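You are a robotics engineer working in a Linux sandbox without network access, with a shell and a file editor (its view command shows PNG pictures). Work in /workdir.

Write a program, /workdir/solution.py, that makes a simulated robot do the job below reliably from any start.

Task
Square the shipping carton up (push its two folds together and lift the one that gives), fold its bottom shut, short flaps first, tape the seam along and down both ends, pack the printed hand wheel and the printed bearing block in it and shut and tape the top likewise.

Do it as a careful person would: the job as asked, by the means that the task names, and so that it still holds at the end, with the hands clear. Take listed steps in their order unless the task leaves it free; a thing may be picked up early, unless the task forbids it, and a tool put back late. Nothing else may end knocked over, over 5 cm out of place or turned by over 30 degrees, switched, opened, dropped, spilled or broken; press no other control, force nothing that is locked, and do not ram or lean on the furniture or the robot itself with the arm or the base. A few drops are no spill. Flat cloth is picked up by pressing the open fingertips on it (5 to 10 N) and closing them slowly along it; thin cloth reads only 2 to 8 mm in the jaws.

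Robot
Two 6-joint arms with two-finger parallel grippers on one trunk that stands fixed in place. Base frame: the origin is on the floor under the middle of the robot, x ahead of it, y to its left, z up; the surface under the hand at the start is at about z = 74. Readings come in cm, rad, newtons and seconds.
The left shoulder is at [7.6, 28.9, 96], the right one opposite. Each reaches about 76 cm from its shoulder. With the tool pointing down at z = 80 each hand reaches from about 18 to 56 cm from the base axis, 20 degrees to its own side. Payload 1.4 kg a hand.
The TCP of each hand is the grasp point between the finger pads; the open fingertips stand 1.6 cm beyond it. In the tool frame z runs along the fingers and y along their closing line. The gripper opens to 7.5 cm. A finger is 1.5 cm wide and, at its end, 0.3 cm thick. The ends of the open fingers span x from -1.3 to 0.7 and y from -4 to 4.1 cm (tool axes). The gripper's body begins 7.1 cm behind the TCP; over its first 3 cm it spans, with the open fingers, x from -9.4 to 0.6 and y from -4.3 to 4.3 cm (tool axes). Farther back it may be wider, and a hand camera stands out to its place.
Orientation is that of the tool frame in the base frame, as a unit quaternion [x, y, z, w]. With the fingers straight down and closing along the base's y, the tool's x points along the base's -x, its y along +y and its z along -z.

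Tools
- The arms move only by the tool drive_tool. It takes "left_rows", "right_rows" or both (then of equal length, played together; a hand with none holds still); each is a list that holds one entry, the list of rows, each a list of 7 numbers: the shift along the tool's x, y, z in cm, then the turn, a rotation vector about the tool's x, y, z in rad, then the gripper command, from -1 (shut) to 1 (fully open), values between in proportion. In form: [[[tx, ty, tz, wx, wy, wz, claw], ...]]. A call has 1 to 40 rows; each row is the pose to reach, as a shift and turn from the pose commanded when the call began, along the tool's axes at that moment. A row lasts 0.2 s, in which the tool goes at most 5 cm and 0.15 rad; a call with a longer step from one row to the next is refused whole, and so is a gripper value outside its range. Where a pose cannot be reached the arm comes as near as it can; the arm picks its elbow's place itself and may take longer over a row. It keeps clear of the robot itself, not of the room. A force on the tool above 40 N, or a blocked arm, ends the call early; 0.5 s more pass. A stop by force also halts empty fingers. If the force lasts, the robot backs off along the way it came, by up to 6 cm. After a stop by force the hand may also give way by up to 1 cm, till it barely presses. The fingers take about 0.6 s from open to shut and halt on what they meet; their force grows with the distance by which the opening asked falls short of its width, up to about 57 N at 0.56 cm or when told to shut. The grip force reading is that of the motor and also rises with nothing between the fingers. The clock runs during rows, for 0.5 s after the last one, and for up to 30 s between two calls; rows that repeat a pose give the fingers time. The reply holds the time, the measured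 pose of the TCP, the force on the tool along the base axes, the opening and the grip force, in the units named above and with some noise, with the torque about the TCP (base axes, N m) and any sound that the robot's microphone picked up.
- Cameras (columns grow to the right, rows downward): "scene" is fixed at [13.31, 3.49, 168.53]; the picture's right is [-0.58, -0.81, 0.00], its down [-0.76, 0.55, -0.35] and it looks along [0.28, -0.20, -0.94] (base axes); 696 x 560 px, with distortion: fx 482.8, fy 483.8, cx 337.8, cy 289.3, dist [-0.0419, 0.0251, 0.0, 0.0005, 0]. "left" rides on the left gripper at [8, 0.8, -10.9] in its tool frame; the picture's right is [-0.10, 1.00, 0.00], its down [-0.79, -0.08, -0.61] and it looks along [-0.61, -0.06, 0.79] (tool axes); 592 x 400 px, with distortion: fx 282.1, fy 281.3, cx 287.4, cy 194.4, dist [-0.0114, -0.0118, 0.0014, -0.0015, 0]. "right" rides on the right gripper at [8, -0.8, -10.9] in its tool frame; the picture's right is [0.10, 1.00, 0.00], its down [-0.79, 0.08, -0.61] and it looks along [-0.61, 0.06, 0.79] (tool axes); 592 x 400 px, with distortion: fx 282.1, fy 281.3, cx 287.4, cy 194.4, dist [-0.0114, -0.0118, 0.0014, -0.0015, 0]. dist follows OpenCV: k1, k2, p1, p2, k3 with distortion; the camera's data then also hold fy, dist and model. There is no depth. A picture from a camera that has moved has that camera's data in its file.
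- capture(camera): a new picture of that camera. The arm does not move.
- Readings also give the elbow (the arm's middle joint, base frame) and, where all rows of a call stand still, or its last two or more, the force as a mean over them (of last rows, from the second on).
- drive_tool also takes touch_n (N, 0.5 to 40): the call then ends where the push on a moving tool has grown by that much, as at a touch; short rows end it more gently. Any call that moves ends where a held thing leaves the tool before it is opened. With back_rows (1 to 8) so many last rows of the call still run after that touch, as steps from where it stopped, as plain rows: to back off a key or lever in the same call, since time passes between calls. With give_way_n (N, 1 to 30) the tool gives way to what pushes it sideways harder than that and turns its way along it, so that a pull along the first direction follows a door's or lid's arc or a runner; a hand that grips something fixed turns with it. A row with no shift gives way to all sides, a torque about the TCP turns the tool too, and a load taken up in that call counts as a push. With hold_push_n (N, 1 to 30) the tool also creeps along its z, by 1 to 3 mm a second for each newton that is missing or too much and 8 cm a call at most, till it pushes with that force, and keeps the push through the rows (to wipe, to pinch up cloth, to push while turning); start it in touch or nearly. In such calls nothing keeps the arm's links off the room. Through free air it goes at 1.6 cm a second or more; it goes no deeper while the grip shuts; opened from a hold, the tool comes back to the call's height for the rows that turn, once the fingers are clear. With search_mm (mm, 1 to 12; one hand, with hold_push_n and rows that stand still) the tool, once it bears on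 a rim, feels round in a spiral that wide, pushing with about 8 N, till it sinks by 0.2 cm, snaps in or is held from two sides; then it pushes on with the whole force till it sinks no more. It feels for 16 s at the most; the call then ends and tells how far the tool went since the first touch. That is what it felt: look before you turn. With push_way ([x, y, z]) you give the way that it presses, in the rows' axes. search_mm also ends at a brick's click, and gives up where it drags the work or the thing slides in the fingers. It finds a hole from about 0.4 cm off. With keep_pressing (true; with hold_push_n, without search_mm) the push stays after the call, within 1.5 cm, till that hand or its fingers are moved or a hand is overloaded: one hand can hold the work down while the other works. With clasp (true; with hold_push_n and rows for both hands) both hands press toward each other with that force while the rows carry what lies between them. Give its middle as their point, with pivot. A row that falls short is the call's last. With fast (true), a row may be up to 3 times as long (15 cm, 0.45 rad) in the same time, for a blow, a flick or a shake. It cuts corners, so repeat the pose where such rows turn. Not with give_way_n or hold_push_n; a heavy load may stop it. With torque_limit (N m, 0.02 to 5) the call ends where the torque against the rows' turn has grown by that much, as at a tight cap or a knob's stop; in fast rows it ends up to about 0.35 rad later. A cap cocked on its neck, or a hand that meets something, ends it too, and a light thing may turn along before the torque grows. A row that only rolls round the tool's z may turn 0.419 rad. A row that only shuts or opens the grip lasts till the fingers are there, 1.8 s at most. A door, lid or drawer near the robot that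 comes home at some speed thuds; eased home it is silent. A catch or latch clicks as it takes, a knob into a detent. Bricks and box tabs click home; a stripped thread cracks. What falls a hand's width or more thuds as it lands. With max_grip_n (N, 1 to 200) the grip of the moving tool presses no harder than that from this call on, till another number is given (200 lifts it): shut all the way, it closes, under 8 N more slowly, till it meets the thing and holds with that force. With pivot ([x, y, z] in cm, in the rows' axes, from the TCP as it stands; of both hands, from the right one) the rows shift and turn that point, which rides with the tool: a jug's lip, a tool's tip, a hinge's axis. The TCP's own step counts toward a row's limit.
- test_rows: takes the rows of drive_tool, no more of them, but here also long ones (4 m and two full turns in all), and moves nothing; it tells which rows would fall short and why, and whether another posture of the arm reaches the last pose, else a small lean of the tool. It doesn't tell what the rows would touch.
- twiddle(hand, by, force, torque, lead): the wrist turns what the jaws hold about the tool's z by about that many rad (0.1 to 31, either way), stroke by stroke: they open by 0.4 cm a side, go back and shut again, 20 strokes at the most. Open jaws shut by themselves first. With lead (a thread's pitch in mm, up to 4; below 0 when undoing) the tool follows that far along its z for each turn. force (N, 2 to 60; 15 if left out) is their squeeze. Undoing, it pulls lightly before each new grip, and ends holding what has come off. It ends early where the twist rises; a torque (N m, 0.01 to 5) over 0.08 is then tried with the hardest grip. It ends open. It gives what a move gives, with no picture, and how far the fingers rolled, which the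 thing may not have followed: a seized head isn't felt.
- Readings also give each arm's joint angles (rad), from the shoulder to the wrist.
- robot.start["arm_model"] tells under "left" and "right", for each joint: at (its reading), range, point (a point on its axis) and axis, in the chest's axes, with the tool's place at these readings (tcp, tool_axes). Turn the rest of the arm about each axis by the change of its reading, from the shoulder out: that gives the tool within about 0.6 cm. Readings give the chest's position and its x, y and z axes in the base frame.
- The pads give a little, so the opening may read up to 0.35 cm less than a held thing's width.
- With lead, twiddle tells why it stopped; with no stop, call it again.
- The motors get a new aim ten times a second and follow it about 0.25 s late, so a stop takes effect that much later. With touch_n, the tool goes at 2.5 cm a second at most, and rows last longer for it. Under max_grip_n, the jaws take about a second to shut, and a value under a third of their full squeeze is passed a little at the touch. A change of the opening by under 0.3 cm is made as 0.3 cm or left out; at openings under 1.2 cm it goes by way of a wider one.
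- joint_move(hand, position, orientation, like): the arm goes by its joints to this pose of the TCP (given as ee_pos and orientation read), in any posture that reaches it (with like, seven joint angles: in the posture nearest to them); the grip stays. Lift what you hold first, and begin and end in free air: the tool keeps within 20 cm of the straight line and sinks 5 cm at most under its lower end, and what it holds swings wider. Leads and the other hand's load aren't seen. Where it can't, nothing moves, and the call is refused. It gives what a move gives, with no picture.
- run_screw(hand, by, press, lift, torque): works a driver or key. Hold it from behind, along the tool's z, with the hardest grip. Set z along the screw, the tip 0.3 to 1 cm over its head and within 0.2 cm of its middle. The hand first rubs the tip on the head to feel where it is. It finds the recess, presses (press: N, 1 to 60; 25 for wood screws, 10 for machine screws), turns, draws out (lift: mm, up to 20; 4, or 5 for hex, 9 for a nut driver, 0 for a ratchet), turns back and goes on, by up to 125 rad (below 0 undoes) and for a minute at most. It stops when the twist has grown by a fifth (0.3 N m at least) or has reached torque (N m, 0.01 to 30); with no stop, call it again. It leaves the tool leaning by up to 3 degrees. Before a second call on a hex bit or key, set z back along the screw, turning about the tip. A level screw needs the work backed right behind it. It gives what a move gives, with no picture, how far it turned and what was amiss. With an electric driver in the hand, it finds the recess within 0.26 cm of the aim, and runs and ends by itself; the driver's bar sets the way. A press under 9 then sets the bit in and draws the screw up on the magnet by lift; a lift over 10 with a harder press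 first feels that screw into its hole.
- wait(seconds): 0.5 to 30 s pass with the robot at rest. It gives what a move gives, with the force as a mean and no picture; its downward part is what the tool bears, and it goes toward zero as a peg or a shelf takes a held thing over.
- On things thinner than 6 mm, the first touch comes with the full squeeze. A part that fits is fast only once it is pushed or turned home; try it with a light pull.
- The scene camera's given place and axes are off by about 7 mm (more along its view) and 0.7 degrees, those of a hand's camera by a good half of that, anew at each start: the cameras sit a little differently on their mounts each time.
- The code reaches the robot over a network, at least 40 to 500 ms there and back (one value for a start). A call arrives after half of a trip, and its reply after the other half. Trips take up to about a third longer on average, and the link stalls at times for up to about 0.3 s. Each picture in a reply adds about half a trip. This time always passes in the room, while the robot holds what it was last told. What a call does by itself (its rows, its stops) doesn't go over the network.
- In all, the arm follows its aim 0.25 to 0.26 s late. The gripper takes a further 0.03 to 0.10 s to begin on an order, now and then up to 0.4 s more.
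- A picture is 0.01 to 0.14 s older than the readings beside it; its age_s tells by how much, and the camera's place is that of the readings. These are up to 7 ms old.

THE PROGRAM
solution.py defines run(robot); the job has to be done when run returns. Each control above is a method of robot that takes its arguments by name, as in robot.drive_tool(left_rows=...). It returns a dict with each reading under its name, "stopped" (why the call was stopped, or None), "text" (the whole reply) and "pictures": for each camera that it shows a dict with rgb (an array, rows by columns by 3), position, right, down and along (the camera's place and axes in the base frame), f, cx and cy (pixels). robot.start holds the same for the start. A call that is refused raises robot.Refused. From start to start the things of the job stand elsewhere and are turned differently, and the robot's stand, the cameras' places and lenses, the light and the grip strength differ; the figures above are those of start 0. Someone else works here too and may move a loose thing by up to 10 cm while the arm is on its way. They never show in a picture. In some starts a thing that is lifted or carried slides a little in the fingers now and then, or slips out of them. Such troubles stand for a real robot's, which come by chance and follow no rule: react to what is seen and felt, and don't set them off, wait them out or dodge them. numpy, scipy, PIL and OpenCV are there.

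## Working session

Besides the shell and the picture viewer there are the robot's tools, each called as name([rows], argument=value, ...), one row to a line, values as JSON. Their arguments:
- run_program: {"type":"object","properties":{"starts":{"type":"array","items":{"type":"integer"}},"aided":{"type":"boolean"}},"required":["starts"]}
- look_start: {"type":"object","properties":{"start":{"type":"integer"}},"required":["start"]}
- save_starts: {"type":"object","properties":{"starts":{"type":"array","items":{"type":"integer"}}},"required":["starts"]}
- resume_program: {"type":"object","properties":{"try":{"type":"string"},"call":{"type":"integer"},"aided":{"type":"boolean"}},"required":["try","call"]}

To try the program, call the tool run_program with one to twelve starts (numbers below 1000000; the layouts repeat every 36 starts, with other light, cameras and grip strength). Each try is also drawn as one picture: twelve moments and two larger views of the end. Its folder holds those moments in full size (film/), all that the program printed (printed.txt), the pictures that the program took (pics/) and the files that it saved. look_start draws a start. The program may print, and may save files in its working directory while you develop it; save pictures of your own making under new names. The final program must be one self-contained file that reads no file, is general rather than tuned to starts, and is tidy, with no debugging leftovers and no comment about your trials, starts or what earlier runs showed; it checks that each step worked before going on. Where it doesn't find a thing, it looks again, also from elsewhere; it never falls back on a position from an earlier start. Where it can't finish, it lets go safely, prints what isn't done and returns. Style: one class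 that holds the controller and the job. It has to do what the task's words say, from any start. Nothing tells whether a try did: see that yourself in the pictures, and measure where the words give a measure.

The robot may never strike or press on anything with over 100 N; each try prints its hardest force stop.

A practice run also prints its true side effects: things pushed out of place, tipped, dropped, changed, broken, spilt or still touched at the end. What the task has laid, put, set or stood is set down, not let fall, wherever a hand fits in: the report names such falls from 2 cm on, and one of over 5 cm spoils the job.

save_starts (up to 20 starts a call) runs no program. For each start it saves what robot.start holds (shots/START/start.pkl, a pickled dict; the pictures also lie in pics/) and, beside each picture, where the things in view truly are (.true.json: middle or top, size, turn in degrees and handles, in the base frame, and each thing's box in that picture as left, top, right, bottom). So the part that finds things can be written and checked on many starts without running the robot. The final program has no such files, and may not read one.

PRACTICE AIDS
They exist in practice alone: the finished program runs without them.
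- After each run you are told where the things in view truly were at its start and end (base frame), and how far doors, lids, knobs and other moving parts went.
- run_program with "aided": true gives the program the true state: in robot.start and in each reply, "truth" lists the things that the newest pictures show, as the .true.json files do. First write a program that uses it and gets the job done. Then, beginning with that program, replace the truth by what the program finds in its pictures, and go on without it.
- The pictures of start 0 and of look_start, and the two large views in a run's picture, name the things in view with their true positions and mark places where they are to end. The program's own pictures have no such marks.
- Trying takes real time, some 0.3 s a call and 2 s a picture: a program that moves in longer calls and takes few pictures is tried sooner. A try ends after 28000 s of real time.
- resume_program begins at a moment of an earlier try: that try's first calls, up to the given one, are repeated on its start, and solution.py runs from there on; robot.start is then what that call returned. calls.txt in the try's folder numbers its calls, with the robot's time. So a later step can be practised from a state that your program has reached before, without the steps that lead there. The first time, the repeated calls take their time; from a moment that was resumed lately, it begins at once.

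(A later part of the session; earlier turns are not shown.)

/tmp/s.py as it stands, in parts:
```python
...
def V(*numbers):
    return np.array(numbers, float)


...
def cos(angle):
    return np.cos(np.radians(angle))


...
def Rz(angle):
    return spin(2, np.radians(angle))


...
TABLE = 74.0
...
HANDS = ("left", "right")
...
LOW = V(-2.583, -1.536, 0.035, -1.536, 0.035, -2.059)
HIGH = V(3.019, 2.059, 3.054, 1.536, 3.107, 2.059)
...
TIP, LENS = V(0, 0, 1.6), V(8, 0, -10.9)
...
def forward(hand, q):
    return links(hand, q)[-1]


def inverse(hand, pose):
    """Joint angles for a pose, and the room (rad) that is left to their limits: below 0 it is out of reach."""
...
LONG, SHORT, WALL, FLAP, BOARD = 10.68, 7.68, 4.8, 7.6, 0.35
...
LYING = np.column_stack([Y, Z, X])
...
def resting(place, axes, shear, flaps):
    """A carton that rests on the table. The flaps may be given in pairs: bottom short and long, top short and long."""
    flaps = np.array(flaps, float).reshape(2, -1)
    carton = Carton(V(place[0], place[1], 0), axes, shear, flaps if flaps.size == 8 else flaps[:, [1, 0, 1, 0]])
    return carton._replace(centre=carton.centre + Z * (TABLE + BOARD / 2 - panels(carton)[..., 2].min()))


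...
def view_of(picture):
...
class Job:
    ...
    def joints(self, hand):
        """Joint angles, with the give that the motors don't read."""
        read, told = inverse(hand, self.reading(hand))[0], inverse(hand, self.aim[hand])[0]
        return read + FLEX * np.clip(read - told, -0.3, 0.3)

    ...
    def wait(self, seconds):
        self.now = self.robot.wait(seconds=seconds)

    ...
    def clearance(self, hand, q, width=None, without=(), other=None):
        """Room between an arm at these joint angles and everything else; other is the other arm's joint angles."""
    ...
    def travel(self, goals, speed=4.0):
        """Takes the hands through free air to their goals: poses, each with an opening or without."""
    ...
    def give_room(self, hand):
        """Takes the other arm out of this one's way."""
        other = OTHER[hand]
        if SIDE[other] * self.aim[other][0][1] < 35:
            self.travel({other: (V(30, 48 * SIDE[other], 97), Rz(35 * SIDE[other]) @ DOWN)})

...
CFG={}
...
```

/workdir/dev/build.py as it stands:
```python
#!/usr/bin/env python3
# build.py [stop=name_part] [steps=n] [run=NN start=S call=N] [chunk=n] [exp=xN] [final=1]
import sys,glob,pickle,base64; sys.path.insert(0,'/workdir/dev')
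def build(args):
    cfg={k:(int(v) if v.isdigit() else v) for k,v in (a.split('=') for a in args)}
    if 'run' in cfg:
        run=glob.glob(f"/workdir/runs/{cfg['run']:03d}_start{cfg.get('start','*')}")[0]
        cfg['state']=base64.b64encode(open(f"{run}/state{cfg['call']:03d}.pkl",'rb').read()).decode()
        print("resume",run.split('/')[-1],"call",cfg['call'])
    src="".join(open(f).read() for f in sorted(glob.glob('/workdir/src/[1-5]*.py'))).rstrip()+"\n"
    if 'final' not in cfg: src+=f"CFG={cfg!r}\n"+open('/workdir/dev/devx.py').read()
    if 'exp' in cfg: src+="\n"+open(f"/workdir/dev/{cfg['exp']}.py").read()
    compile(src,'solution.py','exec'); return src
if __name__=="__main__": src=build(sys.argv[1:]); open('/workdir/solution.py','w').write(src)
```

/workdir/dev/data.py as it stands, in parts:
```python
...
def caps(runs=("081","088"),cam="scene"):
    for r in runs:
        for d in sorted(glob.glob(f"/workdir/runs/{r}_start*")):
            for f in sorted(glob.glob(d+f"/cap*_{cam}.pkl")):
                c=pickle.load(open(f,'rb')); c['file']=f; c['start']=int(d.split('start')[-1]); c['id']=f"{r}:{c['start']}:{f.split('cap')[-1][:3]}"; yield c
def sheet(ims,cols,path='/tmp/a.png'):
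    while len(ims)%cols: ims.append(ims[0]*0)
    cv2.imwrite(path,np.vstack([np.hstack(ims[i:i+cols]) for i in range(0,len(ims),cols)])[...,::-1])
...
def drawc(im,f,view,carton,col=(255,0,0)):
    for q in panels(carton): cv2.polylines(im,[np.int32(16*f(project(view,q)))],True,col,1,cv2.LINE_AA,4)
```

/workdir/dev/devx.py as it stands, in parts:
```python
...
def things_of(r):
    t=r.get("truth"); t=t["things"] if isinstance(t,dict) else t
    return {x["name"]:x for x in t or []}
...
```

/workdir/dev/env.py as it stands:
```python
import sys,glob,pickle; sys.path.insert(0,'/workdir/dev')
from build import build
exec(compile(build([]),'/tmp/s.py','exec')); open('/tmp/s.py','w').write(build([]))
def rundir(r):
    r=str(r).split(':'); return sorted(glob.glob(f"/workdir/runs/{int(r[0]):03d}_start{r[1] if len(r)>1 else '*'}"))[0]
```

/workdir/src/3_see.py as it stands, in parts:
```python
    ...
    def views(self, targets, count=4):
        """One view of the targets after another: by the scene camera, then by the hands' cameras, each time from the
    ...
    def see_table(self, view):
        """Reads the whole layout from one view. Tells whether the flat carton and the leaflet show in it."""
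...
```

```bash
cd /workdir; cat src/1z_vision.py
```

```text
# Pictures. The tints are logarithms, measured against the grey of the table. Open is 0 where an arm is in the way,
# new is 0 where the background shows as it did at first.
View = namedtuple("View", "eye axes lens dist red yellow bright open new")


def ramp(x, zero, one):
    return np.clip((x - zero) / (one - zero), 0, 1)


def blurred(image, sigma):
    return cv2.GaussianBlur(np.float32(image), (0, 0), sigma)


def view_of(picture):
    r, g, b = np.moveaxis(np.log(blurred(picture["rgb"], 0.7) + 4), -1, 0)
    tints, glare = np.array([r - g, g - b, g]), picture["rgb"].max(-1) > 250
    grey = (np.abs(tints[0]) + np.abs(tints[1]) < 0.4) & (g >= np.median(g[~glare])) & ~glare
    tints -= np.median(tints[:, grey if grey.any() else ~glare], axis=1)[:, None, None]
    return View(V(*picture["position"]), np.column_stack([picture[axis] for axis in ("right", "down", "along")]),
                V(picture["f"], picture.get("fy", picture["f"]), picture["cx"], picture["cy"]),
                picture.get("dist", np.zeros(5)), *tints, np.ones_like(g), np.ones_like(g))


def against(view, backdrop):
    change = np.abs(np.subtract(view[4:7], backdrop[4:7])).T @ V(2, 2, 1)
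    return view._replace(new=np.float32(1 - ramp(blurred(change.T, 0.8), 0.22, 0.1) * backdrop.open))


def depth(view, points):
    return (points - view.eye) @ view.axes[:, 2]


def project(view, points):
    x, y, z = np.moveaxis((points - view.eye) @ view.axes, -1, 0)
    x, y = x / np.maximum(z, 0.5), y / np.maximum(z, 0.5)
    (k1, k2, p1, p2, k3), r = view.dist, np.minimum(x * x + y * y, 2)
    gain = 1 + r * (k1 + r * (k2 + r * k3))
    return np.stack([x * gain + 2 * p1 * x * y + p2 * (r + 2 * x * x),
                     y * gain + 2 * p2 * x * y + p1 * (r + 2 * y * y)], -1) * view.lens[:2] + view.lens[2:]


def sample(image, pixels):
    """The image at these pixels; 0 outside it."""
    values = cv2.remap(image, np.float32(pixels).reshape(-1, pixels.shape[-2], 2), None, cv2.INTER_LINEAR)
    return values.reshape(pixels.shape[:-1] + image.shape[2:])


def cover(evidence, outlines):
    """The sum of the evidence within the convex hulls of these sets of pixels."""
    low = np.maximum(np.min([outline.min(0) for outline in outlines], 0), 0).astype(int)
    high = np.maximum(np.max([outline.max(0) for outline in outlines], 0) + 2, 0).astype(int)
    part = evidence[low[1]:high[1], low[0]:high[0]]
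    if not part.size:
        return 0.0
    mask = np.zeros((3 * part.shape[0], 3 * part.shape[1]), np.uint8)
    for outline in outlines:
        cv2.fillConvexPoly(mask, cv2.convexHull(np.int32(16 * (3 * (outline - low) + 1))), 255, shift=4)
    return float((cv2.resize(mask, part.shape[::-1], interpolation=cv2.INTER_AREA) * part).sum()) / 255


def climb(merit, start, spread, rounds=16, crowd=36):
    """The best merit near a start and its parameters, found by drawing ever nearer to the best of a crowd of guesses."""
    random, spread = np.random.default_rng(0), V(*spread)
    middle, scatter, best = np.zeros(len(spread)), np.eye(len(spread)), (merit(V(*start)), V(*start))
    weights = np.log((crowd // 4 + 1) / np.arange(1, crowd // 4 + 1))
    weights /= weights.sum()
    for _ in range(rounds):
        guesses = random.multivariate_normal(middle, scatter, crowd)
        merits = V(*[merit(start + guess * spread) for guess in guesses])
        top = guesses[np.argsort(-merits)[:len(weights)]]
        best = max(best, (merits.max(), start + top[0] * spread), key=lambda option: option[0])
        scatter = 0.5 * scatter + 0.45 * ((top - middle).T * weights) @ (top - middle)
        middle = weights @ top
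    return best


def card_colour(view):
    """From -1 to 1: how much each pixel speaks for cardboard."""
    warm, hue = view.red + view.yellow, view.red - 0.65 * view.yellow
    tan = ramp(warm - 0.12 * np.clip(view.bright, 0, 1), 0.12, 0.3)
    odd = np.maximum(np.maximum(ramp(hue, 0.07, 0.15), ramp(hue, -0.18, -0.3)), ramp(warm, 0.75, 0.9))
    evidence = tan * (1 - 1.5 * odd) - (1 - tan) * (0.15 + 0.85 * ramp(view.bright, -1.6, -0.8))
    return np.float32(np.minimum(evidence, 2 * view.new - 1) * view.open)


def contrast(view, sigma=1.1):
    """For each pixel, the strength of the edge there times the cosine and the sine of twice its direction."""
    dx, dy = (cv2.Sobel(np.float32(view.bright), -1, *order) / 8 for order in ((1, 0), (0, 1)))
    doubled = blurred(np.dstack([dy * dy - dx * dx, -2 * dx * dy]), sigma)
    size = np.linalg.norm(doubled, axis=-1) + 1e-9
    strength = np.sqrt(size) / (np.sqrt(size) + 0.03) * view.open * cv2.dilate(view.new, np.ones((3, 3)))
    return np.float32(doubled * (strength / size)[..., None])


def edge_merit(view, edges, quads):
    """How well the edges of these parallelograms show, as far as they don't hide each other; in pixels."""
    share = ((np.arange(8) + 0.5) / 8)[:, None]
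    first, second = quads.reshape(-1, 1, 3), np.roll(quads, 1, 1).reshape(-1, 1, 3)
    points = first + share * (second - first)
    sides = np.stack([quads[:, 1] - quads[:, 0], quads[:, 3] - quads[:, 0]], 1)
    inverses = np.linalg.inv(np.concatenate([sides, unit(np.cross(sides[:, 0], sides[:, 1]))[:, None]], 1))
    eye, local = (view.eye - quads[:, :1]) @ inverses, (points.reshape(-1, 3) - quads[:, :1]) @ inverses
    hit = local + (eye - local) * (local[..., 2:] / (local[..., 2:] - eye[..., 2:] + 1e-9))
    hidden = ((local[..., 2] * np.sign(eye[..., 2]) < -0.08) & (np.abs(hit[..., :2] - 0.5).max(-1) < 0.49)).any(0)
    pixels = project(view, points)
    dx, dy = (pixels[:, -1] - pixels[:, 0]).T * 8 / 7
    length = np.hypot(dx, dy) + 1e-6
    shown = (sample(edges, pixels) * np.column_stack([dx * dx - dy * dy, 2 * dx * dy])[:, None]).sum(-1) / length[:, None]
    shown = np.maximum(shown, 0) - 0.15 * length[:, None] * sample(view.open, pixels)
    return shown.ravel() @ ~hidden / 8


def carton_judge(view):
    """A function that tells how well a state of the carton explains the view, in cm²."""
    colour, edges = card_colour(view), contrast(view)

    def judge(carton):
        quads, size = panels(carton), depth(view, carton.centre) / view.lens[0]
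        return size ** 2 * cover(colour, project(view, quads)) + 1.5 * size * edge_merit(view, edges, quads)
    return judge


def fit_carton(judge, guess, loose=1.0, bends=()):
    """The merit and the state of the carton that does best before a judge, starting from a guess. Bends are the
    angles that its upper flaps may have taken."""
    up = int(guess.axes[2, 2] > 0)
    free = [] if not bends or not standing(guess) else [0, 2] if guess.flaps[up, ::2].min() > 35 else [0, 1, 2, 3]

    def state(x):
        angles = guess.flaps.copy()
        angles[up, free] += x[4:]
        return resting(guess.centre[:2] + x[:2], Rz(x[2]) @ guess.axes, np.clip(guess.shear + x[3], 2, 178), angles)

    def merit(x):
        unfolded = (guess.flaps[up, free] > 40) & (guess.flaps[up, free] + x[4:] < 35)
        return judge(state(x)) - np.minimum(0.015 * x[4:] ** 2, 14).sum() - 10 * unfolded.sum()
    best, x = climb(merit, np.zeros(4 + len(free)), (loose, loose, 4 * loose, 6 * (guess.shear > 8), *[0] * len(free)), 12)
    if free:
        for k in 2 * list(range(len(free))):
            x = max((np.r_[x[:4 + k], angle - guess.flaps[up, free[k]], x[5 + k:]] for angle in bends), key=merit)
        best, x = climb(merit, x, (0.3, 0.3, 1.5, 3, *[3] * len(free)), 12)
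    return best, state(x)


def tumbled(view, judge, carton):
    """The three likeliest ways in which the carton may have come to lie after a fall. Small turns are preferred."""
    places = V(*product(np.arange(-24, 25, 2), np.arange(-24, 25, 2), [0])) + carton.centre * V(1, 1, 0) + (TABLE + 8) * Z
    around = V(*product((-7, 0, 7), (-7, 0, 7), (-4, 4)))
    place = places[np.argmax(sample(card_colour(view), project(view, places[:, None] + around)).sum(1))]
    lying = [R @ spin for R in (LYING, Rx(180) @ LYING) for spin in (np.eye(3), Rz(carton.shear))]
    guesses = [resting(place[:2] + shift, Rz(yaw) @ R, carton.shear, carton.flaps)
               for R in [np.eye(3), BOTTOM_UP] + lying for yaw in range(0, 360, 20) for shift in product((-3, 0, 3), repeat=2)]
    return sorted(guesses, key=lambda guess: 15 * apart(guess, carton)[1] - judge(guess))[:3]


def blanked(view, carton, margin=1):
    """The view without what the carton hides, and a margin of pixels round that."""
    left = view.open.copy()
    for quad in project(view, panels(carton)):
        cv2.fillConvexPoly(left, np.int32(np.round(quad)), 0)
    return view._replace(open=cv2.erode(left, np.ones((3, 3)), iterations=margin))


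def misfit(view, carton):
    """The share of the carton's outline that isn't cardboard, plus the share of a rim round it that is."""
    colour, quads = card_colour(view), project(view, panels(carton))
    grown = (quads[:, :, None] + 2 * view.lens[0] / depth(view, carton.centre) * V(*product((-1, 1), (-1, 1)))).reshape(12, -1, 2)
    tan, whole = np.maximum(colour, 0), cover(view.open, quads) + 1
    return cover(np.maximum(-colour, 0), quads) / whole + (cover(tan, grown) - cover(tan, quads)) / whole


def tape_shows(view, carton):
    """Tells whether the upper seam is redder than the flaps beside it, or shinier, all along."""
    points = carton.centre + WALL * Z + V(*product(np.arange(-9, 10, 1.5), (-5, -1, 0, 1, 5), [0])) @ carton.axes.T
    pixels, stripe = project(view, points.reshape(-1, 5, 3)), V(-3, 2, 2, 2, -3) / 6
    redder, brighter = (sample(np.float32(tint), pixels) @ stripe for tint in (view.red, view.bright))
    return np.mean(redder + 0.4 * np.maximum(brighter, 0) > 0.05) > 0.8


def fingertip_shift(view, pose):
    """By how many pixels the shut fingertips lie off their place in a view, over cardboard, and how well they match.
    Of like shapes it takes the foremost, since the corners of the gripper lie behind its tips."""
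    p, R = pose
    scale, steps = view.lens[0] / depth(view, p), np.arange(-7, 7.01, 0.1)
    tip = project(view, p + R @ TIP)
    patch = sample(-card_colour(view), tip + scale * np.dstack(np.meshgrid(steps, steps)))
    shape = np.full((45, 45), -1, np.float32)
    outline = 22 + (project(view, p + FINGER_END @ R.T) - tip) / scale * 10
    cv2.fillConvexPoly(shape, cv2.convexHull(np.int32(16 * outline)), 1, shift=4)
    shape *= np.hypot(*np.mgrid[-22:23, -22:23]) < 22.5
    match = cv2.matchTemplate(ramp(patch, -1, 0.3) * 2 - 1, shape, cv2.TM_CCOEFF_NORMED)
    shifts = np.dstack(np.meshgrid(steps[22:-22], steps[22:-22]))
    peaks = (match == cv2.dilate(match, np.ones((9, 9)))) & (match > 0.55)
    merit = match + peaks * (1 + 0.06 * shifts @ unit(22 - outline.mean(0)))
    best = np.unravel_index(np.argmax(merit), merit.shape)
    return scale * shifts[best], float(match[best])


def hued(view, share):
    """From -1 to 1, for a colour that each pixel has to this share. Dark pixels say little."""
    return np.float32((share - (1 - share) * (0.2 + 0.8 * ramp(view.bright, -1.6, -0.8))) * view.open)


def green(view):
    return hued(view, ramp(-view.red, 0.15, 0.35) * ramp(view.yellow, -0.1, 0.1))


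def yellow(view):
    return hued(view, ramp(view.yellow - 1.5 * np.abs(view.red), 0.2, 0.45))


def red(view):
    return hued(view, ramp(view.red - np.abs(view.yellow), 0.2, 0.45))


def red_or_orange(view):
    return hued(view, ramp(2 * view.red + np.maximum(view.yellow, 0), 0.7, 1.0) * ramp(view.red, 0.2, 0.3))


def printed(view):
    """Small patches that are warmer in colour than what lies round them."""
    window = np.ones((int(view.lens[0] / 6),) * 2, np.uint8)
    return hued(view, ramp(cv2.morphologyEx(blurred(view.red + view.yellow, 2), cv2.MORPH_TOPHAT, window), 0.07, 0.15))


def brick(xs, ys, zs):
    return V(*product(xs, ys, zs))


def drum(x, y, radius, zs):
    return V(*[V(x, y, z) + radius * heading(angle) for angle in range(0, 360, 24) for z in zs])


# How things look: colours, each with the convex bodies that have it, from the table under the thing's middle.
HANDLE, LEAN = brick((-15.3, -2.3), (-3, -0.7), (1.1, 4.5)), 26.6
LOOKS = {
    "block": [(green, [brick((-3.6, 3.6), (-1.4, 1.4), (0, 0.8)), drum(0, 1.7, 1.7, (-1.4, 1.4))[:, [0, 2, 1]]])],
    "wheel": [(yellow, [drum(0, 0, 2.5, (0, 1.8)), drum(0, 0, 0.9, (1.8, 3))])],
    "gun": [(red, [HANDLE, drum(3.6, 0.75, 3.7, (5.5,))]), (red_or_orange, [HANDLE, drum(3.6, 0.75, 5.4, (0.5, 5.4))])],
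    "flat carton": [(card_colour, [brick((x, x + 12.4), (y, y + 12.2), (0.6,)) for x in (-12.4, 0) for y in (-18.3, -6.1, 6.1)])],
    "leaflet": [(printed, [brick((0,), (y - 4.2, y + 4.2), zs) @ Ry(LEAN).T
                           for y in (-15.4, -5.1, 5.1, 15.4) for zs in ((3.5, 10.5), (16, 24))])]}

YAWS = {"block": range(-90, 90, 20), "wheel": [0], "gun": range(-180, 180, 15)}


def spot(view, name, low, high, yaws):
    """Looks for a thing between two corners of the table. Gives the share of it that shows, its place and its yaw."""
    looks = [(colour(view), bodies) for colour, bodies in LOOKS[name]]
    size = np.ptp(np.vstack(looks[0][1]), axis=0).max()
    step = 0.6 + size / 30
    places = V(*product(np.arange(low[0], high[0], step), np.arange(low[1], high[1], step), [TABLE]))
    probes = [np.vstack([body.mean(0) + share * (body[::len(body) // 9 + 1] - body.mean(0)) for body in bodies for share in (0.3, 0.75)])
              for _, bodies in looks]
    scores = [sum(sample(evidence, project(view, places[:, None] + points @ Rz(yaw).T)).mean(1)
                  for (evidence, _), points in zip(looks, probes)) for yaw in yaws]
    turn, place = np.unravel_index(np.argmax(scores), np.shape(scores))

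    def merit(x, looks=looks):
        return sum(cover(evidence, [project(view, V(x[0], x[1], TABLE) + body @ Rz(x[2]).T) for body in bodies])
                   for evidence, bodies in looks)
    best, x = climb(merit, V(*places[place, :2], yaws[turn]), (step, step, np.ptp(yaws[:2]) / 2), 12, 24)

    def area(body):
        return cv2.contourArea(cv2.convexHull(np.float32(project(view, V(x[0], x[1], TABLE) + body @ Rz(x[2]).T))))
    framed = merit(x, [(np.ones_like(view.open), bodies) for _, bodies in looks])
    if name == "gun":  # only its handle tells how it is turned
        share = min(best / max(framed, 2.5 * area(HANDLE), 30), 1.6 * merit(x, [(looks[0][0], [HANDLE])]) / max(area(HANDLE), 30))
    else:
        share = best / max(framed, 0.4 * sum(area(body) for _, bodies in looks for body in bodies), 30)
    return share, V(x[0], x[1], TABLE), x[2]


def table_edges(view):
    """The near edge's x and the left edge's y, where the grey top gives way to the floor."""
    warm = view.red + view.yellow
    top = ramp(np.abs(warm), 0.25, 0.15) * ramp(view.bright, -1.1, -0.7)
    floor = np.maximum(ramp(view.red - 0.5 * view.yellow, 0.1, 0.18) * ramp(view.yellow, 0.05, 0.15), ramp(view.bright, -0.9, -1.3))
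    xs, ys = np.arange(12, 60, 0.25), np.arange(-70, 45, 0.25)
    pixels = project(view, V(*product(xs, ys, [TABLE])).reshape(len(xs), -1, 3))
    top, floor = (sample(np.float32(image * view.open), pixels) for image in (top, floor))
    near = (floor[:-6] * top[6:]).sum(1) + (floor[:-6] * top[3:-3]).sum(1)
    edge = xs[np.argmax(near * (xs[:-6] < 42)) + 2]
    left = ((floor[:, 6:] * top[:, :-6]).T + (floor[:, 6:] * top[:, 3:-3]).T) @ (xs > edge)
    return edge, ys[np.argmax(left * (ys[:-6] > 0)) + 4]
```

```bash
cd /workdir; ls runs/106_start126/pics | head; ls runs/106_start126/pics | wc -l; ls shots/116/pics; python3 - <<'E'
import json,glob,pickle
f=glob.glob('shots/116/pics/*right.true.json')[0]
d=json.load(open(f)); 
for t in (d['things'] if isinstance(d,dict) else d)[:6]: print(json.dumps(t)[:300])
print(open(f.replace('.true','')).read()[:600])
S=pickle.load(open('shots/116/start.pkl','rb')); print(S['arm_model']['right'])
E
```

```text
000_left.json
000_left.png
000_right.json
000_right.png
000_scene.json
000_scene.png
002_scene.json
002_scene.png
006_scene.json
006_scene.png
98
000_left.json
000_left.png
000_left.true.json
000_right.json
000_right.png
000_right.true.json
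000_scene.json
000_scene.png
000_scene.true.json
{"name": "shipping carton", "centre": [49.6, -17.5, 74.2], "size": [21.0, 9.6, 0.4], "yaw": -103.0, "tilt": 0, "foot_top_z": [74.0, 74.3]}
{"name": "printed hand wheel", "centre": [52.1, 9.9, 75.5], "size": [5.1, 5.1, 3.0], "yaw": 8.0, "tilt": 0, "foot_top_z": [74.0, 77.0], "box": [443, 182, 484, 215]}
{"name": "shipping carton inside", "top": [45.5, -16.5, 81.8], "size": [19.8, 13.8], "yaw": -103.0}
{"name": "printed bearing block", "centre": [44.0, 3.8, 75.7], "size": [7.2, 2.8, 3.4], "yaw": -54.0, "tilt": 0, "foot_top_z": [74.0, 77.4], "box": [420, 130, 477, 172]}
{"name": "shipping carton back bottom flap", "centre": [37.8, -30.0, 75.1], "handles": [[34.1, -32.7, 75.1]], "moves": "turns", "axis": [-0.23, -0.97, 0.0], "pivot": [41.5, -30.9, 75.1], "now": 0.0, "shut_open": [90.0, 0.0], "box": [102, 19, 294, 139]}
{"name": "shipping carton front bottom flap", "centre": [41.2, -15.5, 74.2], "handles": [[39.1, -11.5, 74.2]], "moves": "turns", "axis": [0.23, 0.97, 0.0], "pivot": [45.0, -16.3, 74.2], "now": 0.0, "shut_open": [90.0, 0.0], "box": [248, 66, 401, 137]}
{"position": [25.68, -21.54, 109.31], "right": [-0.0986, 0.9951, 0.0026], "down": [0.7886, 0.0766, 0.6102], "along": [0.607, 0.0623, -0.7923], "f": 282.1, "cx": 287.4, "cy": 194.4, "fy": 281.3, "dist": [-0.0114, -0.0118, 0.0014, -0.0015, 0], "model": "radial", "age_s": 0.026}
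{'at': [0.28466, 0.23736, 0.0, 1.54235, 1.36363, 1.56765, 0.28222], 'range': [[-2.58309, 3.01942], [-1.53589, 2.05949], [0.0, 0.0], [0.03491, 3.05433], [-1.53589, 1.53589], [0.03491, 3.10669], [-2.05949, 2.05949]], 'point': [[6.0, -30.0, -4.09], [7.92, -29.44, 0.0], [7.92, -29.44, 0.0], [13.88, -27.69, 25.66], [38.08, -20.61, 26.45], [41.85, -19.51, 19.04], [38.05, -20.61, 15.52]], 'axis': [[0.0, 0.0, 1.0], [-0.2809, 0.9597, 0.0], [0.0, 0.0, 0.0], [-0.2809, 0.9597, 0.0], [-0.2809, 0.9597, 0.0], [-0.9597, -0.2809, 0.0018], [-0.0026, 0.0025, -1.0]], 'slides': [False, False, False, False, False, False, False], 'tcp': [33.62, -20.59, 2.43], 'tool_axes': [[-1.0, -0.0025, 0.0025], [-0.0025, 1.0, 0.0025], [-0.0026, 0.0025, -1.0]]}
```

```bash
cd /workdir; cp -r src /tmp/src_106; cat > dev/x6.py <<'E'
class Dev6(Dev):
    def run(s):
        s.carton, s.things, s.backdrop, s.edge = None, {}, None, 18
        table = V(*product((28, 45, 62), range(-62, 26, 12), [TABLE]))
        for view in s.views(table):
            if s.see_table(view): break
        rng=np.random.default_rng(1)
        for hand in HANDS:
            s.give_room(hand)
            q=rng.uniform(LOW+0.15,HIGH-0.15,(300000,6)); q[:,0]=rng.uniform(-0.6,1.4,len(q))
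            p,R=forward(hand,q); ray=s.carton.centre-p-R@LENS; d=np.linalg.norm(ray,axis=1)
            loc=np.einsum('ni,nij->nj',ray/d[:,None],R)
            ahead,aside=np.degrees(np.arcsin(-loc[:,0])),np.degrees(np.arcsin(loc[:,1]))
            ok=(d>22)&(d<42)&(abs(ahead-22)<10)&(abs(aside)<18)&(loc[:,2]>0)&(ray[:,2]/d<-0.6)&(p[:,2]>82)&(p[:,0]>22)
            q=q[ok]; q=q[s.clearance(hand,q,7.5,("arm",))>3.5]
            q=np.array([a for a in q if np.abs(inverse(hand,forward(hand,a))[0]-a).max()<1e-3])
            pick=[int(np.argmin(np.linalg.norm(q-q.mean(0),axis=1)))]
            for _ in range(13): pick.append(int(np.argmax(np.min([np.linalg.norm(q-q[k],axis=1) for k in pick],0))))
            left=[q[k] for k in pick]; at=s.joints(hand)
            while left:
                k=int(np.argmin([np.abs(a-at).max() for a in left])); at=left.pop(k)
                try:
                    s.travel({hand:(*forward(hand,at),7.5)}); s.wait(0.5); s.tag="probe"; s.capture(hand)
                except Trouble as e: print(e)
    def capture(s,camera):
        v=super().capture(camera); f=f"cap{s.robot.n:03d}_{camera}.pkl"; d=pickle.load(open(f,'rb'))
        d['aim']=dict(s.aim); d['ja']={h:s.now[h+"_joint angles"] for h in HANDS}; d['T0']=things_of(s.robot.start); pickle.dump(d,open(f,'wb')); return v
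CFG["cls"]="Dev6"
E
python3 dev/build.py exp=x6
```

```text
(no output)
```

run_program(starts=[113,116,118,126,127], aided=true)

```text
start 113: the program ran to its end; ended at 150 s after 87 calls; force stops 0; side effects: none; picture: runs/107_start113/film.png
truly, at the start (base frame, cm): shipping carton middle [43.2, -20.5, 74.2], turned -90.0 degrees; printed hand wheel middle [30.4, 1.7, 75.5], turned -97.0 degrees; shipping carton inside top [39.0, -20.5, 81.8], turned -90.0 degrees; printed bearing block middle [53.9, -5.1, 75.7], turned -125.0 degrees; shipping carton front bottom flap middle [34.6, -20.5, 74.2], turned to 0.0 degrees (shut 90.0, open 0.0); shipping carton left bottom flap middle [35.0, -17.5, 74.8], turned to 0.0 degrees (shut 90.0, open 0.0); shipping carton back bottom flap middle [34.6, -35.5, 75.1], turned to 0.0 degrees (shut 90.0, open 0.0); shipping carton left wall middle [43.2, -17.5, 74.8], turned to 2.0 degrees (shut 90.0, open 0.0); shipping carton back wall middle [43.2, -35.5, 75.1], turned to 178.0 degrees (shut 90.0, open 0.0); shipping carton left top flap middle [51.4, -17.5, 74.8], turned to 0.0 degrees (shut 90.0, open 0.0); shipping carton front top flap middle [51.8, -20.5, 74.2], turned to 0.0 degrees (shut 90.0, open 0.0); shipping carton back top flap middle [51.8, -35.5, 75.1], turned to 0.0 degrees (shut 90.0, open 0.0); red tape gun middle [46.6, -59.1, 76.9], turned 10.0 degrees
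truly, at the end (base frame, cm): shipping carton middle [43.2, -20.5, 74.2], turned -90.0 degrees; printed hand wheel middle [30.4, 1.7, 75.5], turned -97.0 degrees; shipping carton inside top [39.0, -20.5, 81.8], turned -90.0 degrees; printed bearing block middle [53.9, -5.1, 75.7], turned -125.0 degrees; shipping carton back bottom flap middle [34.6, -35.5, 75.1], turned to 0.0 degrees (shut 90.0, open 0.0); shipping carton front bottom flap middle [34.6, -20.5, 74.2], turned to 0.0 degrees (shut 90.0, open 0.0); shipping carton back wall middle [43.2, -35.5, 75.1], turned to 178.0 degrees (shut 90.0, open 0.0); shipping carton left bottom flap middle [35.0, -17.5, 74.8], turned to 0.0 degrees (shut 90.0, open 0.0); shipping carton left wall middle [43.2, -17.5, 74.8], turned to 2.0 degrees (shut 90.0, open 0.0); shipping carton back top flap middle [51.8, -35.5, 75.1], turned to 0.0 degrees (shut 90.0, open 0.0); shipping carton front top flap middle [51.8, -20.5, 74.2], turned to 0.0 degrees (shut 90.0, open 0.0); shipping carton left top flap middle [51.4, -17.5, 74.8], turned to 0.0 degrees (shut 90.0, open 0.0); red tape gun middle [46.6, -59.1, 76.9], turned 10.0 degrees; carton leaflet middle [76.6, -30.0, 87.3], turned -90.0 degrees
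truly, parts that move: shipping carton front bottom flap turns from 90 (shut) to 0 (open) degrees: 0 at the start, 0 to 0 on the way, 0 at the end; shipping carton left bottom flap turns from 90 (shut) to 0 (open) degrees: 0 at the start, 0 to 0 on the way, 0 at the end; shipping carton back bottom flap turns from 90 (shut) to 0 (open) degrees: 0 at the start, 0 to 0 on the way, 0 at the end; shipping carton left wall turns from 90 (shut) to 0 (open) degrees: 2 at the start, 2 to 2 on the way, 2 at the end; shipping carton back wall turns from 90 (shut) to 0 (open) degrees: 178 at the start, 178 to 178 on the way, 178 at the end; shipping carton left top flap turns from 90 (shut) to 0 (open) degrees: 0 at the start, 0 to 0 on the way, 0 at the end; shipping carton front top flap turns from 90 (shut) to 0 (open) degrees: 0 at the start, 0 to 0 on the way, 0 at the end; shipping carton back top flap turns from 90 (shut) to 0 (open) degrees: 0 at the start, 0 to 0 on the way, 0 at the end

start 116: the program ran to its end; ended at 145 s after 84 calls; force stops 1, the hardest at 40 N; side effects: none; picture: runs/107_start116/film.png
truly, at the start (base frame, cm): shipping carton middle [49.6, -17.5, 74.2], turned -103.0 degrees; printed hand wheel middle [52.1, 9.9, 75.5], turned 8.0 degrees; shipping carton inside top [45.5, -16.5, 81.8], turned -103.0 degrees; printed bearing block middle [44.0, 3.8, 75.7], turned -54.0 degrees; shipping carton back bottom flap middle [37.8, -30.0, 75.1], turned to 0.0 degrees (shut 90.0, open 0.0); shipping carton front bottom flap middle [41.2, -15.5, 74.2], turned to 0.0 degrees (shut 90.0, open 0.0); shipping carton left bottom flap middle [42.3, -12.6, 74.8], turned to 0.0 degrees (shut 90.0, open 0.0); shipping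 carton back wall middle [46.2, -32.0, 75.1], turned to 178.0 degrees (shut 90.0, open 0.0); shipping carton left wall middle [50.3, -14.5, 74.8], turned to 2.0 degrees (shut 90.0, open 0.0); shipping carton back top flap middle [54.6, -34.1, 75.1], turned to 0.0 degrees (shut 90.0, open 0.0); shipping carton left top flap middle [58.4, -16.5, 74.8], turned to 0.0 degrees (shut 90.0, open 0.0); shipping carton front top flap middle [58.0, -19.5, 74.2], turned to 0.0 degrees (shut 90.0, open 0.0); red tape gun middle [48.8, -52.7, 76.9], turned 13.0 degrees
truly, at the end (base frame, cm): printed hand wheel middle [52.1, 9.9, 75.5], turned 8.0 degrees; shipping carton inside top [45.5, -16.5, 81.8], turned -103.0 degrees; printed bearing block middle [42.5, 3.7, 75.7], turned -54.0 degrees; shipping carton left top flap middle [58.4, -16.5, 74.8], turned to 0.0 degrees (shut 90.0, open 0.0); shipping carton front top flap middle [58.0, -19.5, 74.2], turned to 0.0 degrees (shut 90.0, open 0.0); shipping carton left wall middle [50.3, -14.5, 74.8], turned to 2.0 degrees (shut 90.0, open 0.0); shipping carton back top flap middle [54.6, -34.1, 75.1], turned to 0.0 degrees (shut 90.0, open 0.0); shipping carton back wall middle [46.2, -32.0, 75.1], turned to 178.0 degrees (shut 90.0, open 0.0); shipping carton left bottom flap middle [42.3, -12.6, 74.8], turned to 0.0 degrees (shut 90.0, open 0.0); shipping carton front bottom flap middle [41.2, -15.5, 74.2], turned to 0.0 degrees (shut 90.0, open 0.0); shipping carton back bottom flap middle [37.8, -30.0, 75.1], turned to 0.0 degrees (shut 90.0, open 0.0); carton leaflet middle [85.6, -17.1, 87.3], turned -87.0 degrees; red tape gun middle [48.8, -52.7, 76.9], turned 13.0 degrees
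truly, parts that move: shipping carton back bottom flap turns from 90 (shut) to 0 (open) degrees: 0 at the start, 0 to 0 on the way, 0 at the end; shipping carton front bottom flap turns from 90 (shut) to 0 (open) degrees: 0 at the start, 0 to 0 on the way, 0 at the end; shipping carton left bottom flap turns from 90 (shut) to 0 (open) degrees: 0 at the start, 0 to 0 on the way, 0 at the end; shipping carton back wall turns from 90 (shut) to 0 (open) degrees: 178 at the start, 178 to 178 on the way, 178 at the end; shipping carton left wall turns from 90 (shut) to 0 (open) degrees: 2 at the start, 2 to 2 on the way, 2 at the end; shipping carton back top flap turns from 90 (shut) to 0 (open) degrees: 0 at the start, 0 to 0 on the way, 0 at the end; shipping carton left top flap turns from 90 (shut) to 0 (open) degrees: 0 at the start, 0 to 0 on the way, 0 at the end; shipping carton front top flap turns from 90 (shut) to 0 (open) degrees: 0 at the start, 0 to 0 on the way, 0 at the end
stopped in row 12 (left hand): the arm was blocked; the commanded pose is now the measured one
stopped in row 3 (left hand): the force on the tool passed its limit at 40 N (the readings are from after the stop); the commanded pose is now the measured one

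start 118: the program ran to its end; ended at 131 s after 87 calls; force stops 0; side effects: none; picture: runs/107_start118/film.png
truly, at the start (base frame, cm): printed hand wheel middle [59.0, 1.0, 75.5], turned -139.0 degrees; shipping carton inside top [49.0, -15.5, 81.8], turned -90.0 degrees; printed bearing block middle [43.4, 11.3, 75.7], turned 150.0 degrees; shipping carton back bottom flap middle [44.6, -30.5, 75.1], turned to 0.0 degrees (shut 90.0, open 0.0); shipping carton front bottom flap middle [44.6, -15.5, 74.2], turned to 0.0 degrees (shut 90.0, open 0.0); shipping carton right bottom flap middle [45.0, -33.5, 74.4], turned to -0.0 degrees (shut 90.0, open 0.0); shipping carton left bottom flap middle [45.0, -12.5, 74.8], turned to 0.0 degrees (shut 90.0, open 0.0); shipping carton back wall middle [53.2, -30.5, 75.1], turned to 178.0 degrees (shut 90.0, open 0.0); shipping carton right wall middle [53.2, -33.5, 74.4], turned to 2.0 degrees (shut 90.0, open 0.0); shipping carton left wall middle [53.2, -12.5, 74.8], turned to 2.0 degrees (shut 90.0, open 0.0); shipping carton back top flap middle [61.8, -30.5, 75.1], turned to 0.0 degrees (shut 90.0, open 0.0); shipping carton right top flap middle [61.4, -33.5, 74.4], turned to -0.0 degrees (shut 90.0, open 0.0); shipping carton front top flap middle [61.8, -15.5, 74.2], turned to 0.0 degrees (shut 90.0, open 0.0); shipping carton left top flap middle [61.4, -12.5, 74.8], turned to 0.0 degrees (shut 90.0, open 0.0)
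truly, at the end (base frame, cm): shipping carton middle [53.2, -15.5, 74.2], turned -90.0 degrees; printed hand wheel middle [59.0, 1.0, 75.5], turned -139.0 degrees; shipping carton inside top [49.0, -15.5, 81.8], turned -90.0 degrees; printed bearing block middle [43.4, 11.3, 75.7], turned 150.0 degrees; shipping carton left bottom flap middle [45.0, -12.5, 74.8], turned to 0.0 degrees (shut 90.0, open 0.0); shipping carton front bottom flap middle [44.6, -15.5, 74.2], turned to 0.0 degrees (shut 90.0, open 0.0); shipping carton left wall middle [53.2, -12.5, 74.8], turned to 2.0 degrees (shut 90.0, open 0.0); shipping carton back bottom flap middle [44.6, -30.5, 75.1], turned to 0.0 degrees (shut 90.0, open 0.0); shipping carton right bottom flap middle [45.0, -33.5, 74.4], turned to -0.0 degrees (shut 90.0, open 0.0); shipping carton back wall middle [53.2, -30.5, 75.1], turned to 178.0 degrees (shut 90.0, open 0.0); shipping carton left top flap middle [61.4, -12.5, 74.8], turned to 0.0 degrees (shut 90.0, open 0.0); shipping carton right wall middle [53.2, -33.5, 74.4], turned to 2.0 degrees (shut 90.0, open 0.0); shipping carton front top flap middle [61.8, -15.5, 74.2], turned to 0.0 degrees (shut 90.0, open 0.0); shipping carton back top flap middle [61.8, -30.5, 75.1], turned to 0.0 degrees (shut 90.0, open 0.0); shipping carton right top flap middle [61.4, -33.5, 74.4], turned to -0.0 degrees (shut 90.0, open 0.0); red tape gun middle [56.6, -54.1, 76.9], turned 10.0 degrees
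truly, parts that move: shipping carton back bottom flap turns from 90 (shut) to 0 (open) degrees: 0 at the start, 0 to 0 on the way, 0 at the end; shipping carton front bottom flap turns from 90 (shut) to 0 (open) degrees: 0 at the start, 0 to 0 on the way, 0 at the end; shipping carton right bottom flap turns from 90 (shut) to 0 (open) degrees: -0 at the start, -0 to -0 on the way, -0 at the end; shipping carton left bottom flap turns from 90 (shut) to 0 (open) degrees: 0 at the start, 0 to 0 on the way, 0 at the end; shipping carton back wall turns from 90 (shut) to 0 (open) degrees: 178 at the start, 178 to 178 on the way, 178 at the end; shipping carton right wall turns from 90 (shut) to 0 (open) degrees: 2 at the start, 2 to 2 on the way, 2 at the end; shipping carton left wall turns from 90 (shut) to 0 (open) degrees: 2 at the start, 2 to 2 on the way, 2 at the end; shipping carton back top flap turns from 90 (shut) to 0 (open) degrees: 0 at the start, 0 to 0 on the way, 0 at the end

start 126: the program ran to its end; ended at 144 s after 87 calls; force stops 0; side effects: none; picture: runs/107_start126/film.png
truly, at the start (base frame, cm): shipping carton middle [44.7, -12.5, 74.2], turned -89.0 degrees; printed hand wheel middle [35.5, 9.3, 75.5], turned 100.0 degrees; shipping carton inside top [40.5, -12.6, 81.8], turned -89.0 degrees; printed bearing block middle [47.3, 11.1, 75.7], turned 165.0 degrees; shipping carton back bottom flap middle [36.5, -27.7, 75.1], turned to 0.0 degrees (shut 90.0, open 0.0); shipping carton front bottom flap middle [36.1, -12.7, 74.2], turned to 0.0 degrees (shut 90.0, open 0.0); shipping carton back wall middle [45.1, -27.5, 75.1], turned to 178.0 degrees (shut 90.0, open 0.0); shipping carton left bottom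 flap middle [36.4, -9.7, 74.8], turned to 0.0 degrees (shut 90.0, open 0.0); shipping carton left wall middle [44.6, -9.5, 74.8], turned to 2.0 degrees (shut 90.0, open 0.0); shipping carton back top flap middle [53.7, -27.2, 75.1], turned to 0.0 degrees (shut 90.0, open 0.0); shipping carton front top flap middle [53.3, -12.3, 74.2], turned to 0.0 degrees (shut 90.0, open 0.0); shipping carton left top flap middle [52.9, -9.3, 74.8], turned to 0.0 degrees (shut 90.0, open 0.0); red tape gun middle [50.8, -51.5, 76.9], turned 3.0 degrees
truly, at the end (base frame, cm): shipping carton middle [44.7, -12.5, 74.2], turned -89.0 degrees; printed hand wheel middle [35.5, 9.3, 75.5], turned 100.0 degrees; shipping carton inside top [40.5, -12.6, 81.8], turned -89.0 degrees; printed bearing block middle [47.3, 11.1, 75.7], turned 165.0 degrees; shipping carton left wall middle [44.6, -9.5, 74.8], turned to 2.0 degrees (shut 90.0, open 0.0); shipping carton left top flap middle [52.9, -9.3, 74.8], turned to 0.0 degrees (shut 90.0, open 0.0); shipping carton left bottom flap middle [36.4, -9.7, 74.8], turned to 0.0 degrees (shut 90.0, open 0.0); shipping carton front top flap middle [53.3, -12.3, 74.2], turned to 0.0 degrees (shut 90.0, open 0.0); shipping carton front bottom flap middle [36.1, -12.7, 74.2], turned to 0.0 degrees (shut 90.0, open 0.0); shipping carton back wall middle [45.1, -27.5, 75.1], turned to 178.0 degrees (shut 90.0, open 0.0); shipping carton back top flap middle [53.7, -27.2, 75.1], turned to 0.0 degrees (shut 90.0, open 0.0); shipping carton back bottom flap middle [36.5, -27.7, 75.1], turned to 0.0 degrees (shut 90.0, open 0.0); carton leaflet middle [78.0, -20.3, 87.3], turned -104.0 degrees
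truly, parts that move: shipping carton back bottom flap turns from 90 (shut) to 0 (open) degrees: 0 at the start, 0 to 0 on the way, 0 at the end; shipping carton front bottom flap turns from 90 (shut) to 0 (open) degrees: 0 at the start, 0 to 0 on the way, 0 at the end; shipping carton back wall turns from 90 (shut) to 0 (open) degrees: 178 at the start, 178 to 178 on the way, 178 at the end; shipping carton left bottom flap turns from 90 (shut) to 0 (open) degrees: 0 at the start, 0 to 0 on the way, 0 at the end; shipping carton left wall turns from 90 (shut) to 0 (open) degrees: 2 at the start, 2 to 2 on the way, 2 at the end; shipping carton back top flap turns from 90 (shut) to 0 (open) degrees: 0 at the start, 0 to 0 on the way, 0 at the end; shipping carton front top flap turns from 90 (shut) to 0 (open) degrees: 0 at the start, 0 to 0 on the way, 0 at the end; shipping carton left top flap turns from 90 (shut) to 0 (open) degrees: 0 at the start, 0 to 0 on the way, 0 at the end

start 127: the program ran to its end; ended at 137 s after 85 calls; force stops 1, the hardest at 40 N; side effects: none; picture: runs/107_start127/film.png
truly, at the start (base frame, cm): shipping carton middle [51.1, -16.5, 74.2], turned -91.0 degrees; printed hand wheel middle [45.6, 7.1, 75.5], turned 140.0 degrees; shipping carton inside top [46.9, -16.4, 81.8], turned -91.0 degrees; printed bearing block middle [32.5, -1.9, 75.7], turned 8.0 degrees; shipping carton back bottom flap middle [42.2, -31.3, 75.1], turned to 0.0 degrees (shut 90.0, open 0.0); shipping carton front bottom flap middle [42.5, -16.3, 74.2], turned to 0.0 degrees (shut 90.0, open 0.0); shipping carton left bottom flap middle [42.9, -13.3, 74.8], turned to 0.0 degrees (shut 90.0, open 0.0); shipping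 carton back wall middle [50.8, -31.4, 75.1], turned to 178.0 degrees (shut 90.0, open 0.0); shipping carton left wall middle [51.2, -13.4, 74.8], turned to 2.0 degrees (shut 90.0, open 0.0); red tape gun middle [43.8, -50.8, 76.9], turned 5.0 degrees; shipping carton back top flap middle [59.5, -31.6, 75.1], turned to 0.0 degrees (shut 90.0, open 0.0); shipping carton front top flap middle [59.7, -16.6, 74.2], turned to 0.0 degrees (shut 90.0, open 0.0); shipping carton left top flap middle [59.4, -13.6, 74.8], turned to 0.0 degrees (shut 90.0, open 0.0); carton leaflet middle [74.1, -18.4, 87.3], turned -85.0 degrees
truly, at the end (base frame, cm): shipping carton middle [51.1, -16.5, 74.2], turned -91.0 degrees; printed hand wheel middle [45.6, 7.1, 75.5], turned 140.0 degrees; shipping carton inside top [46.9, -16.4, 81.8], turned -91.0 degrees; printed bearing block middle [32.5, -1.9, 75.7], turned 8.0 degrees; shipping carton back bottom flap middle [42.2, -31.3, 75.1], turned to 0.0 degrees (shut 90.0, open 0.0); shipping carton front bottom flap middle [42.5, -16.3, 74.2], turned to 0.0 degrees (shut 90.0, open 0.0); shipping carton back wall middle [50.8, -31.4, 75.1], turned to 178.0 degrees (shut 90.0, open 0.0); shipping carton left bottom flap middle [42.9, -13.3, 74.8], turned to 0.0 degrees (shut 90.0, open 0.0); shipping carton left wall middle [51.2, -13.4, 74.8], turned to 2.0 degrees (shut 90.0, open 0.0); shipping carton back top flap middle [59.5, -31.6, 75.1], turned to 0.0 degrees (shut 90.0, open 0.0); shipping carton front top flap middle [59.7, -16.6, 74.2], turned to 0.0 degrees (shut 90.0, open 0.0); shipping carton left top flap middle [59.4, -13.6, 74.8], turned to 0.0 degrees (shut 90.0, open 0.0); carton leaflet middle [74.1, -18.4, 87.3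], turned -85.0 degrees; red tape gun middle [43.8, -50.8, 76.9], turned 5.0 degrees
truly, parts that move: shipping carton back bottom flap turns from 90 (shut) to 0 (open) degrees: 0 at the start, 0 to 0 on the way, 0 at the end; shipping carton front bottom flap turns from 90 (shut) to 0 (open) degrees: 0 at the start, 0 to 0 on the way, 0 at the end; shipping carton left bottom flap turns from 90 (shut) to 0 (open) degrees: 0 at the start, 0 to 0 on the way, 0 at the end; shipping carton back wall turns from 90 (shut) to 0 (open) degrees: 178 at the start, 178 to 178 on the way, 178 at the end; shipping carton left wall turns from 90 (shut) to 0 (open) degrees: 2 at the start, 2 to 2 on the way, 2 at the end; shipping carton back top flap turns from 90 (shut) to 0 (open) degrees: 0 at the start, 0 to 0 on the way, 0 at the end; shipping carton front top flap turns from 90 (shut) to 0 (open) degrees: 0 at the start, 0 to 0 on the way, 0 at the end; shipping carton left top flap turns from 90 (shut) to 0 (open) degrees: 0 at the start, 0 to 0 on the way, 0 at the end
stopped in row 2 (left hand): the force on the tool passed its limit at 40 N (the readings are from after the stop); the commanded pose is now the measured one
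```

```bash
cd /workdir; cat > dev/e40.py <<'E'
exec(open('/workdir/dev/data.py').read())
def handview(c,h):
    v=view_of(c['pic']); (r,ra)=c['read'][h]; p,R=forward(h,c['q'][h])
    return v._replace(eye=p+R@ra.T@(v.eye-r),axes=R@ra.T@v.axes)
def truecarton(S):
    T={t['name']:t for t in S.values()} if isinstance(S,dict) else S
    f=T['shipping carton']; yaw=f['yaw']+90; c=V(*f['centre'])
    return resting((c-SHORT*Rz(yaw)@V(0,1,0)*cos(2))[:2],Rz(yaw)@LYING,2,(0,0,0,0))
if __name__=="__main__":
    ims=[]
    for h in HANDS:
        C=[c for c in caps(("107",),h) if c['start']==116 and c['tag']=='probe']
        for c in C[::2][:6]:
            im=c['pic']['rgb'].copy(); t=truecarton(c['T0']); drawc(im,lambda u:u,handview(c,h),t); ims.append(cv2.resize(im,(444,300),interpolation=cv2.INTER_AREA))
    print(t.centre,c['true'] and c['true'][0],c['carton'][0])
    sheet(ims,4)
E
python3 dev/e40.py
```

```text
[ 47.9 -25.   74.4] [ 47.9 -24.8  74.7] [ 47.8 -24.9  74.4]
```

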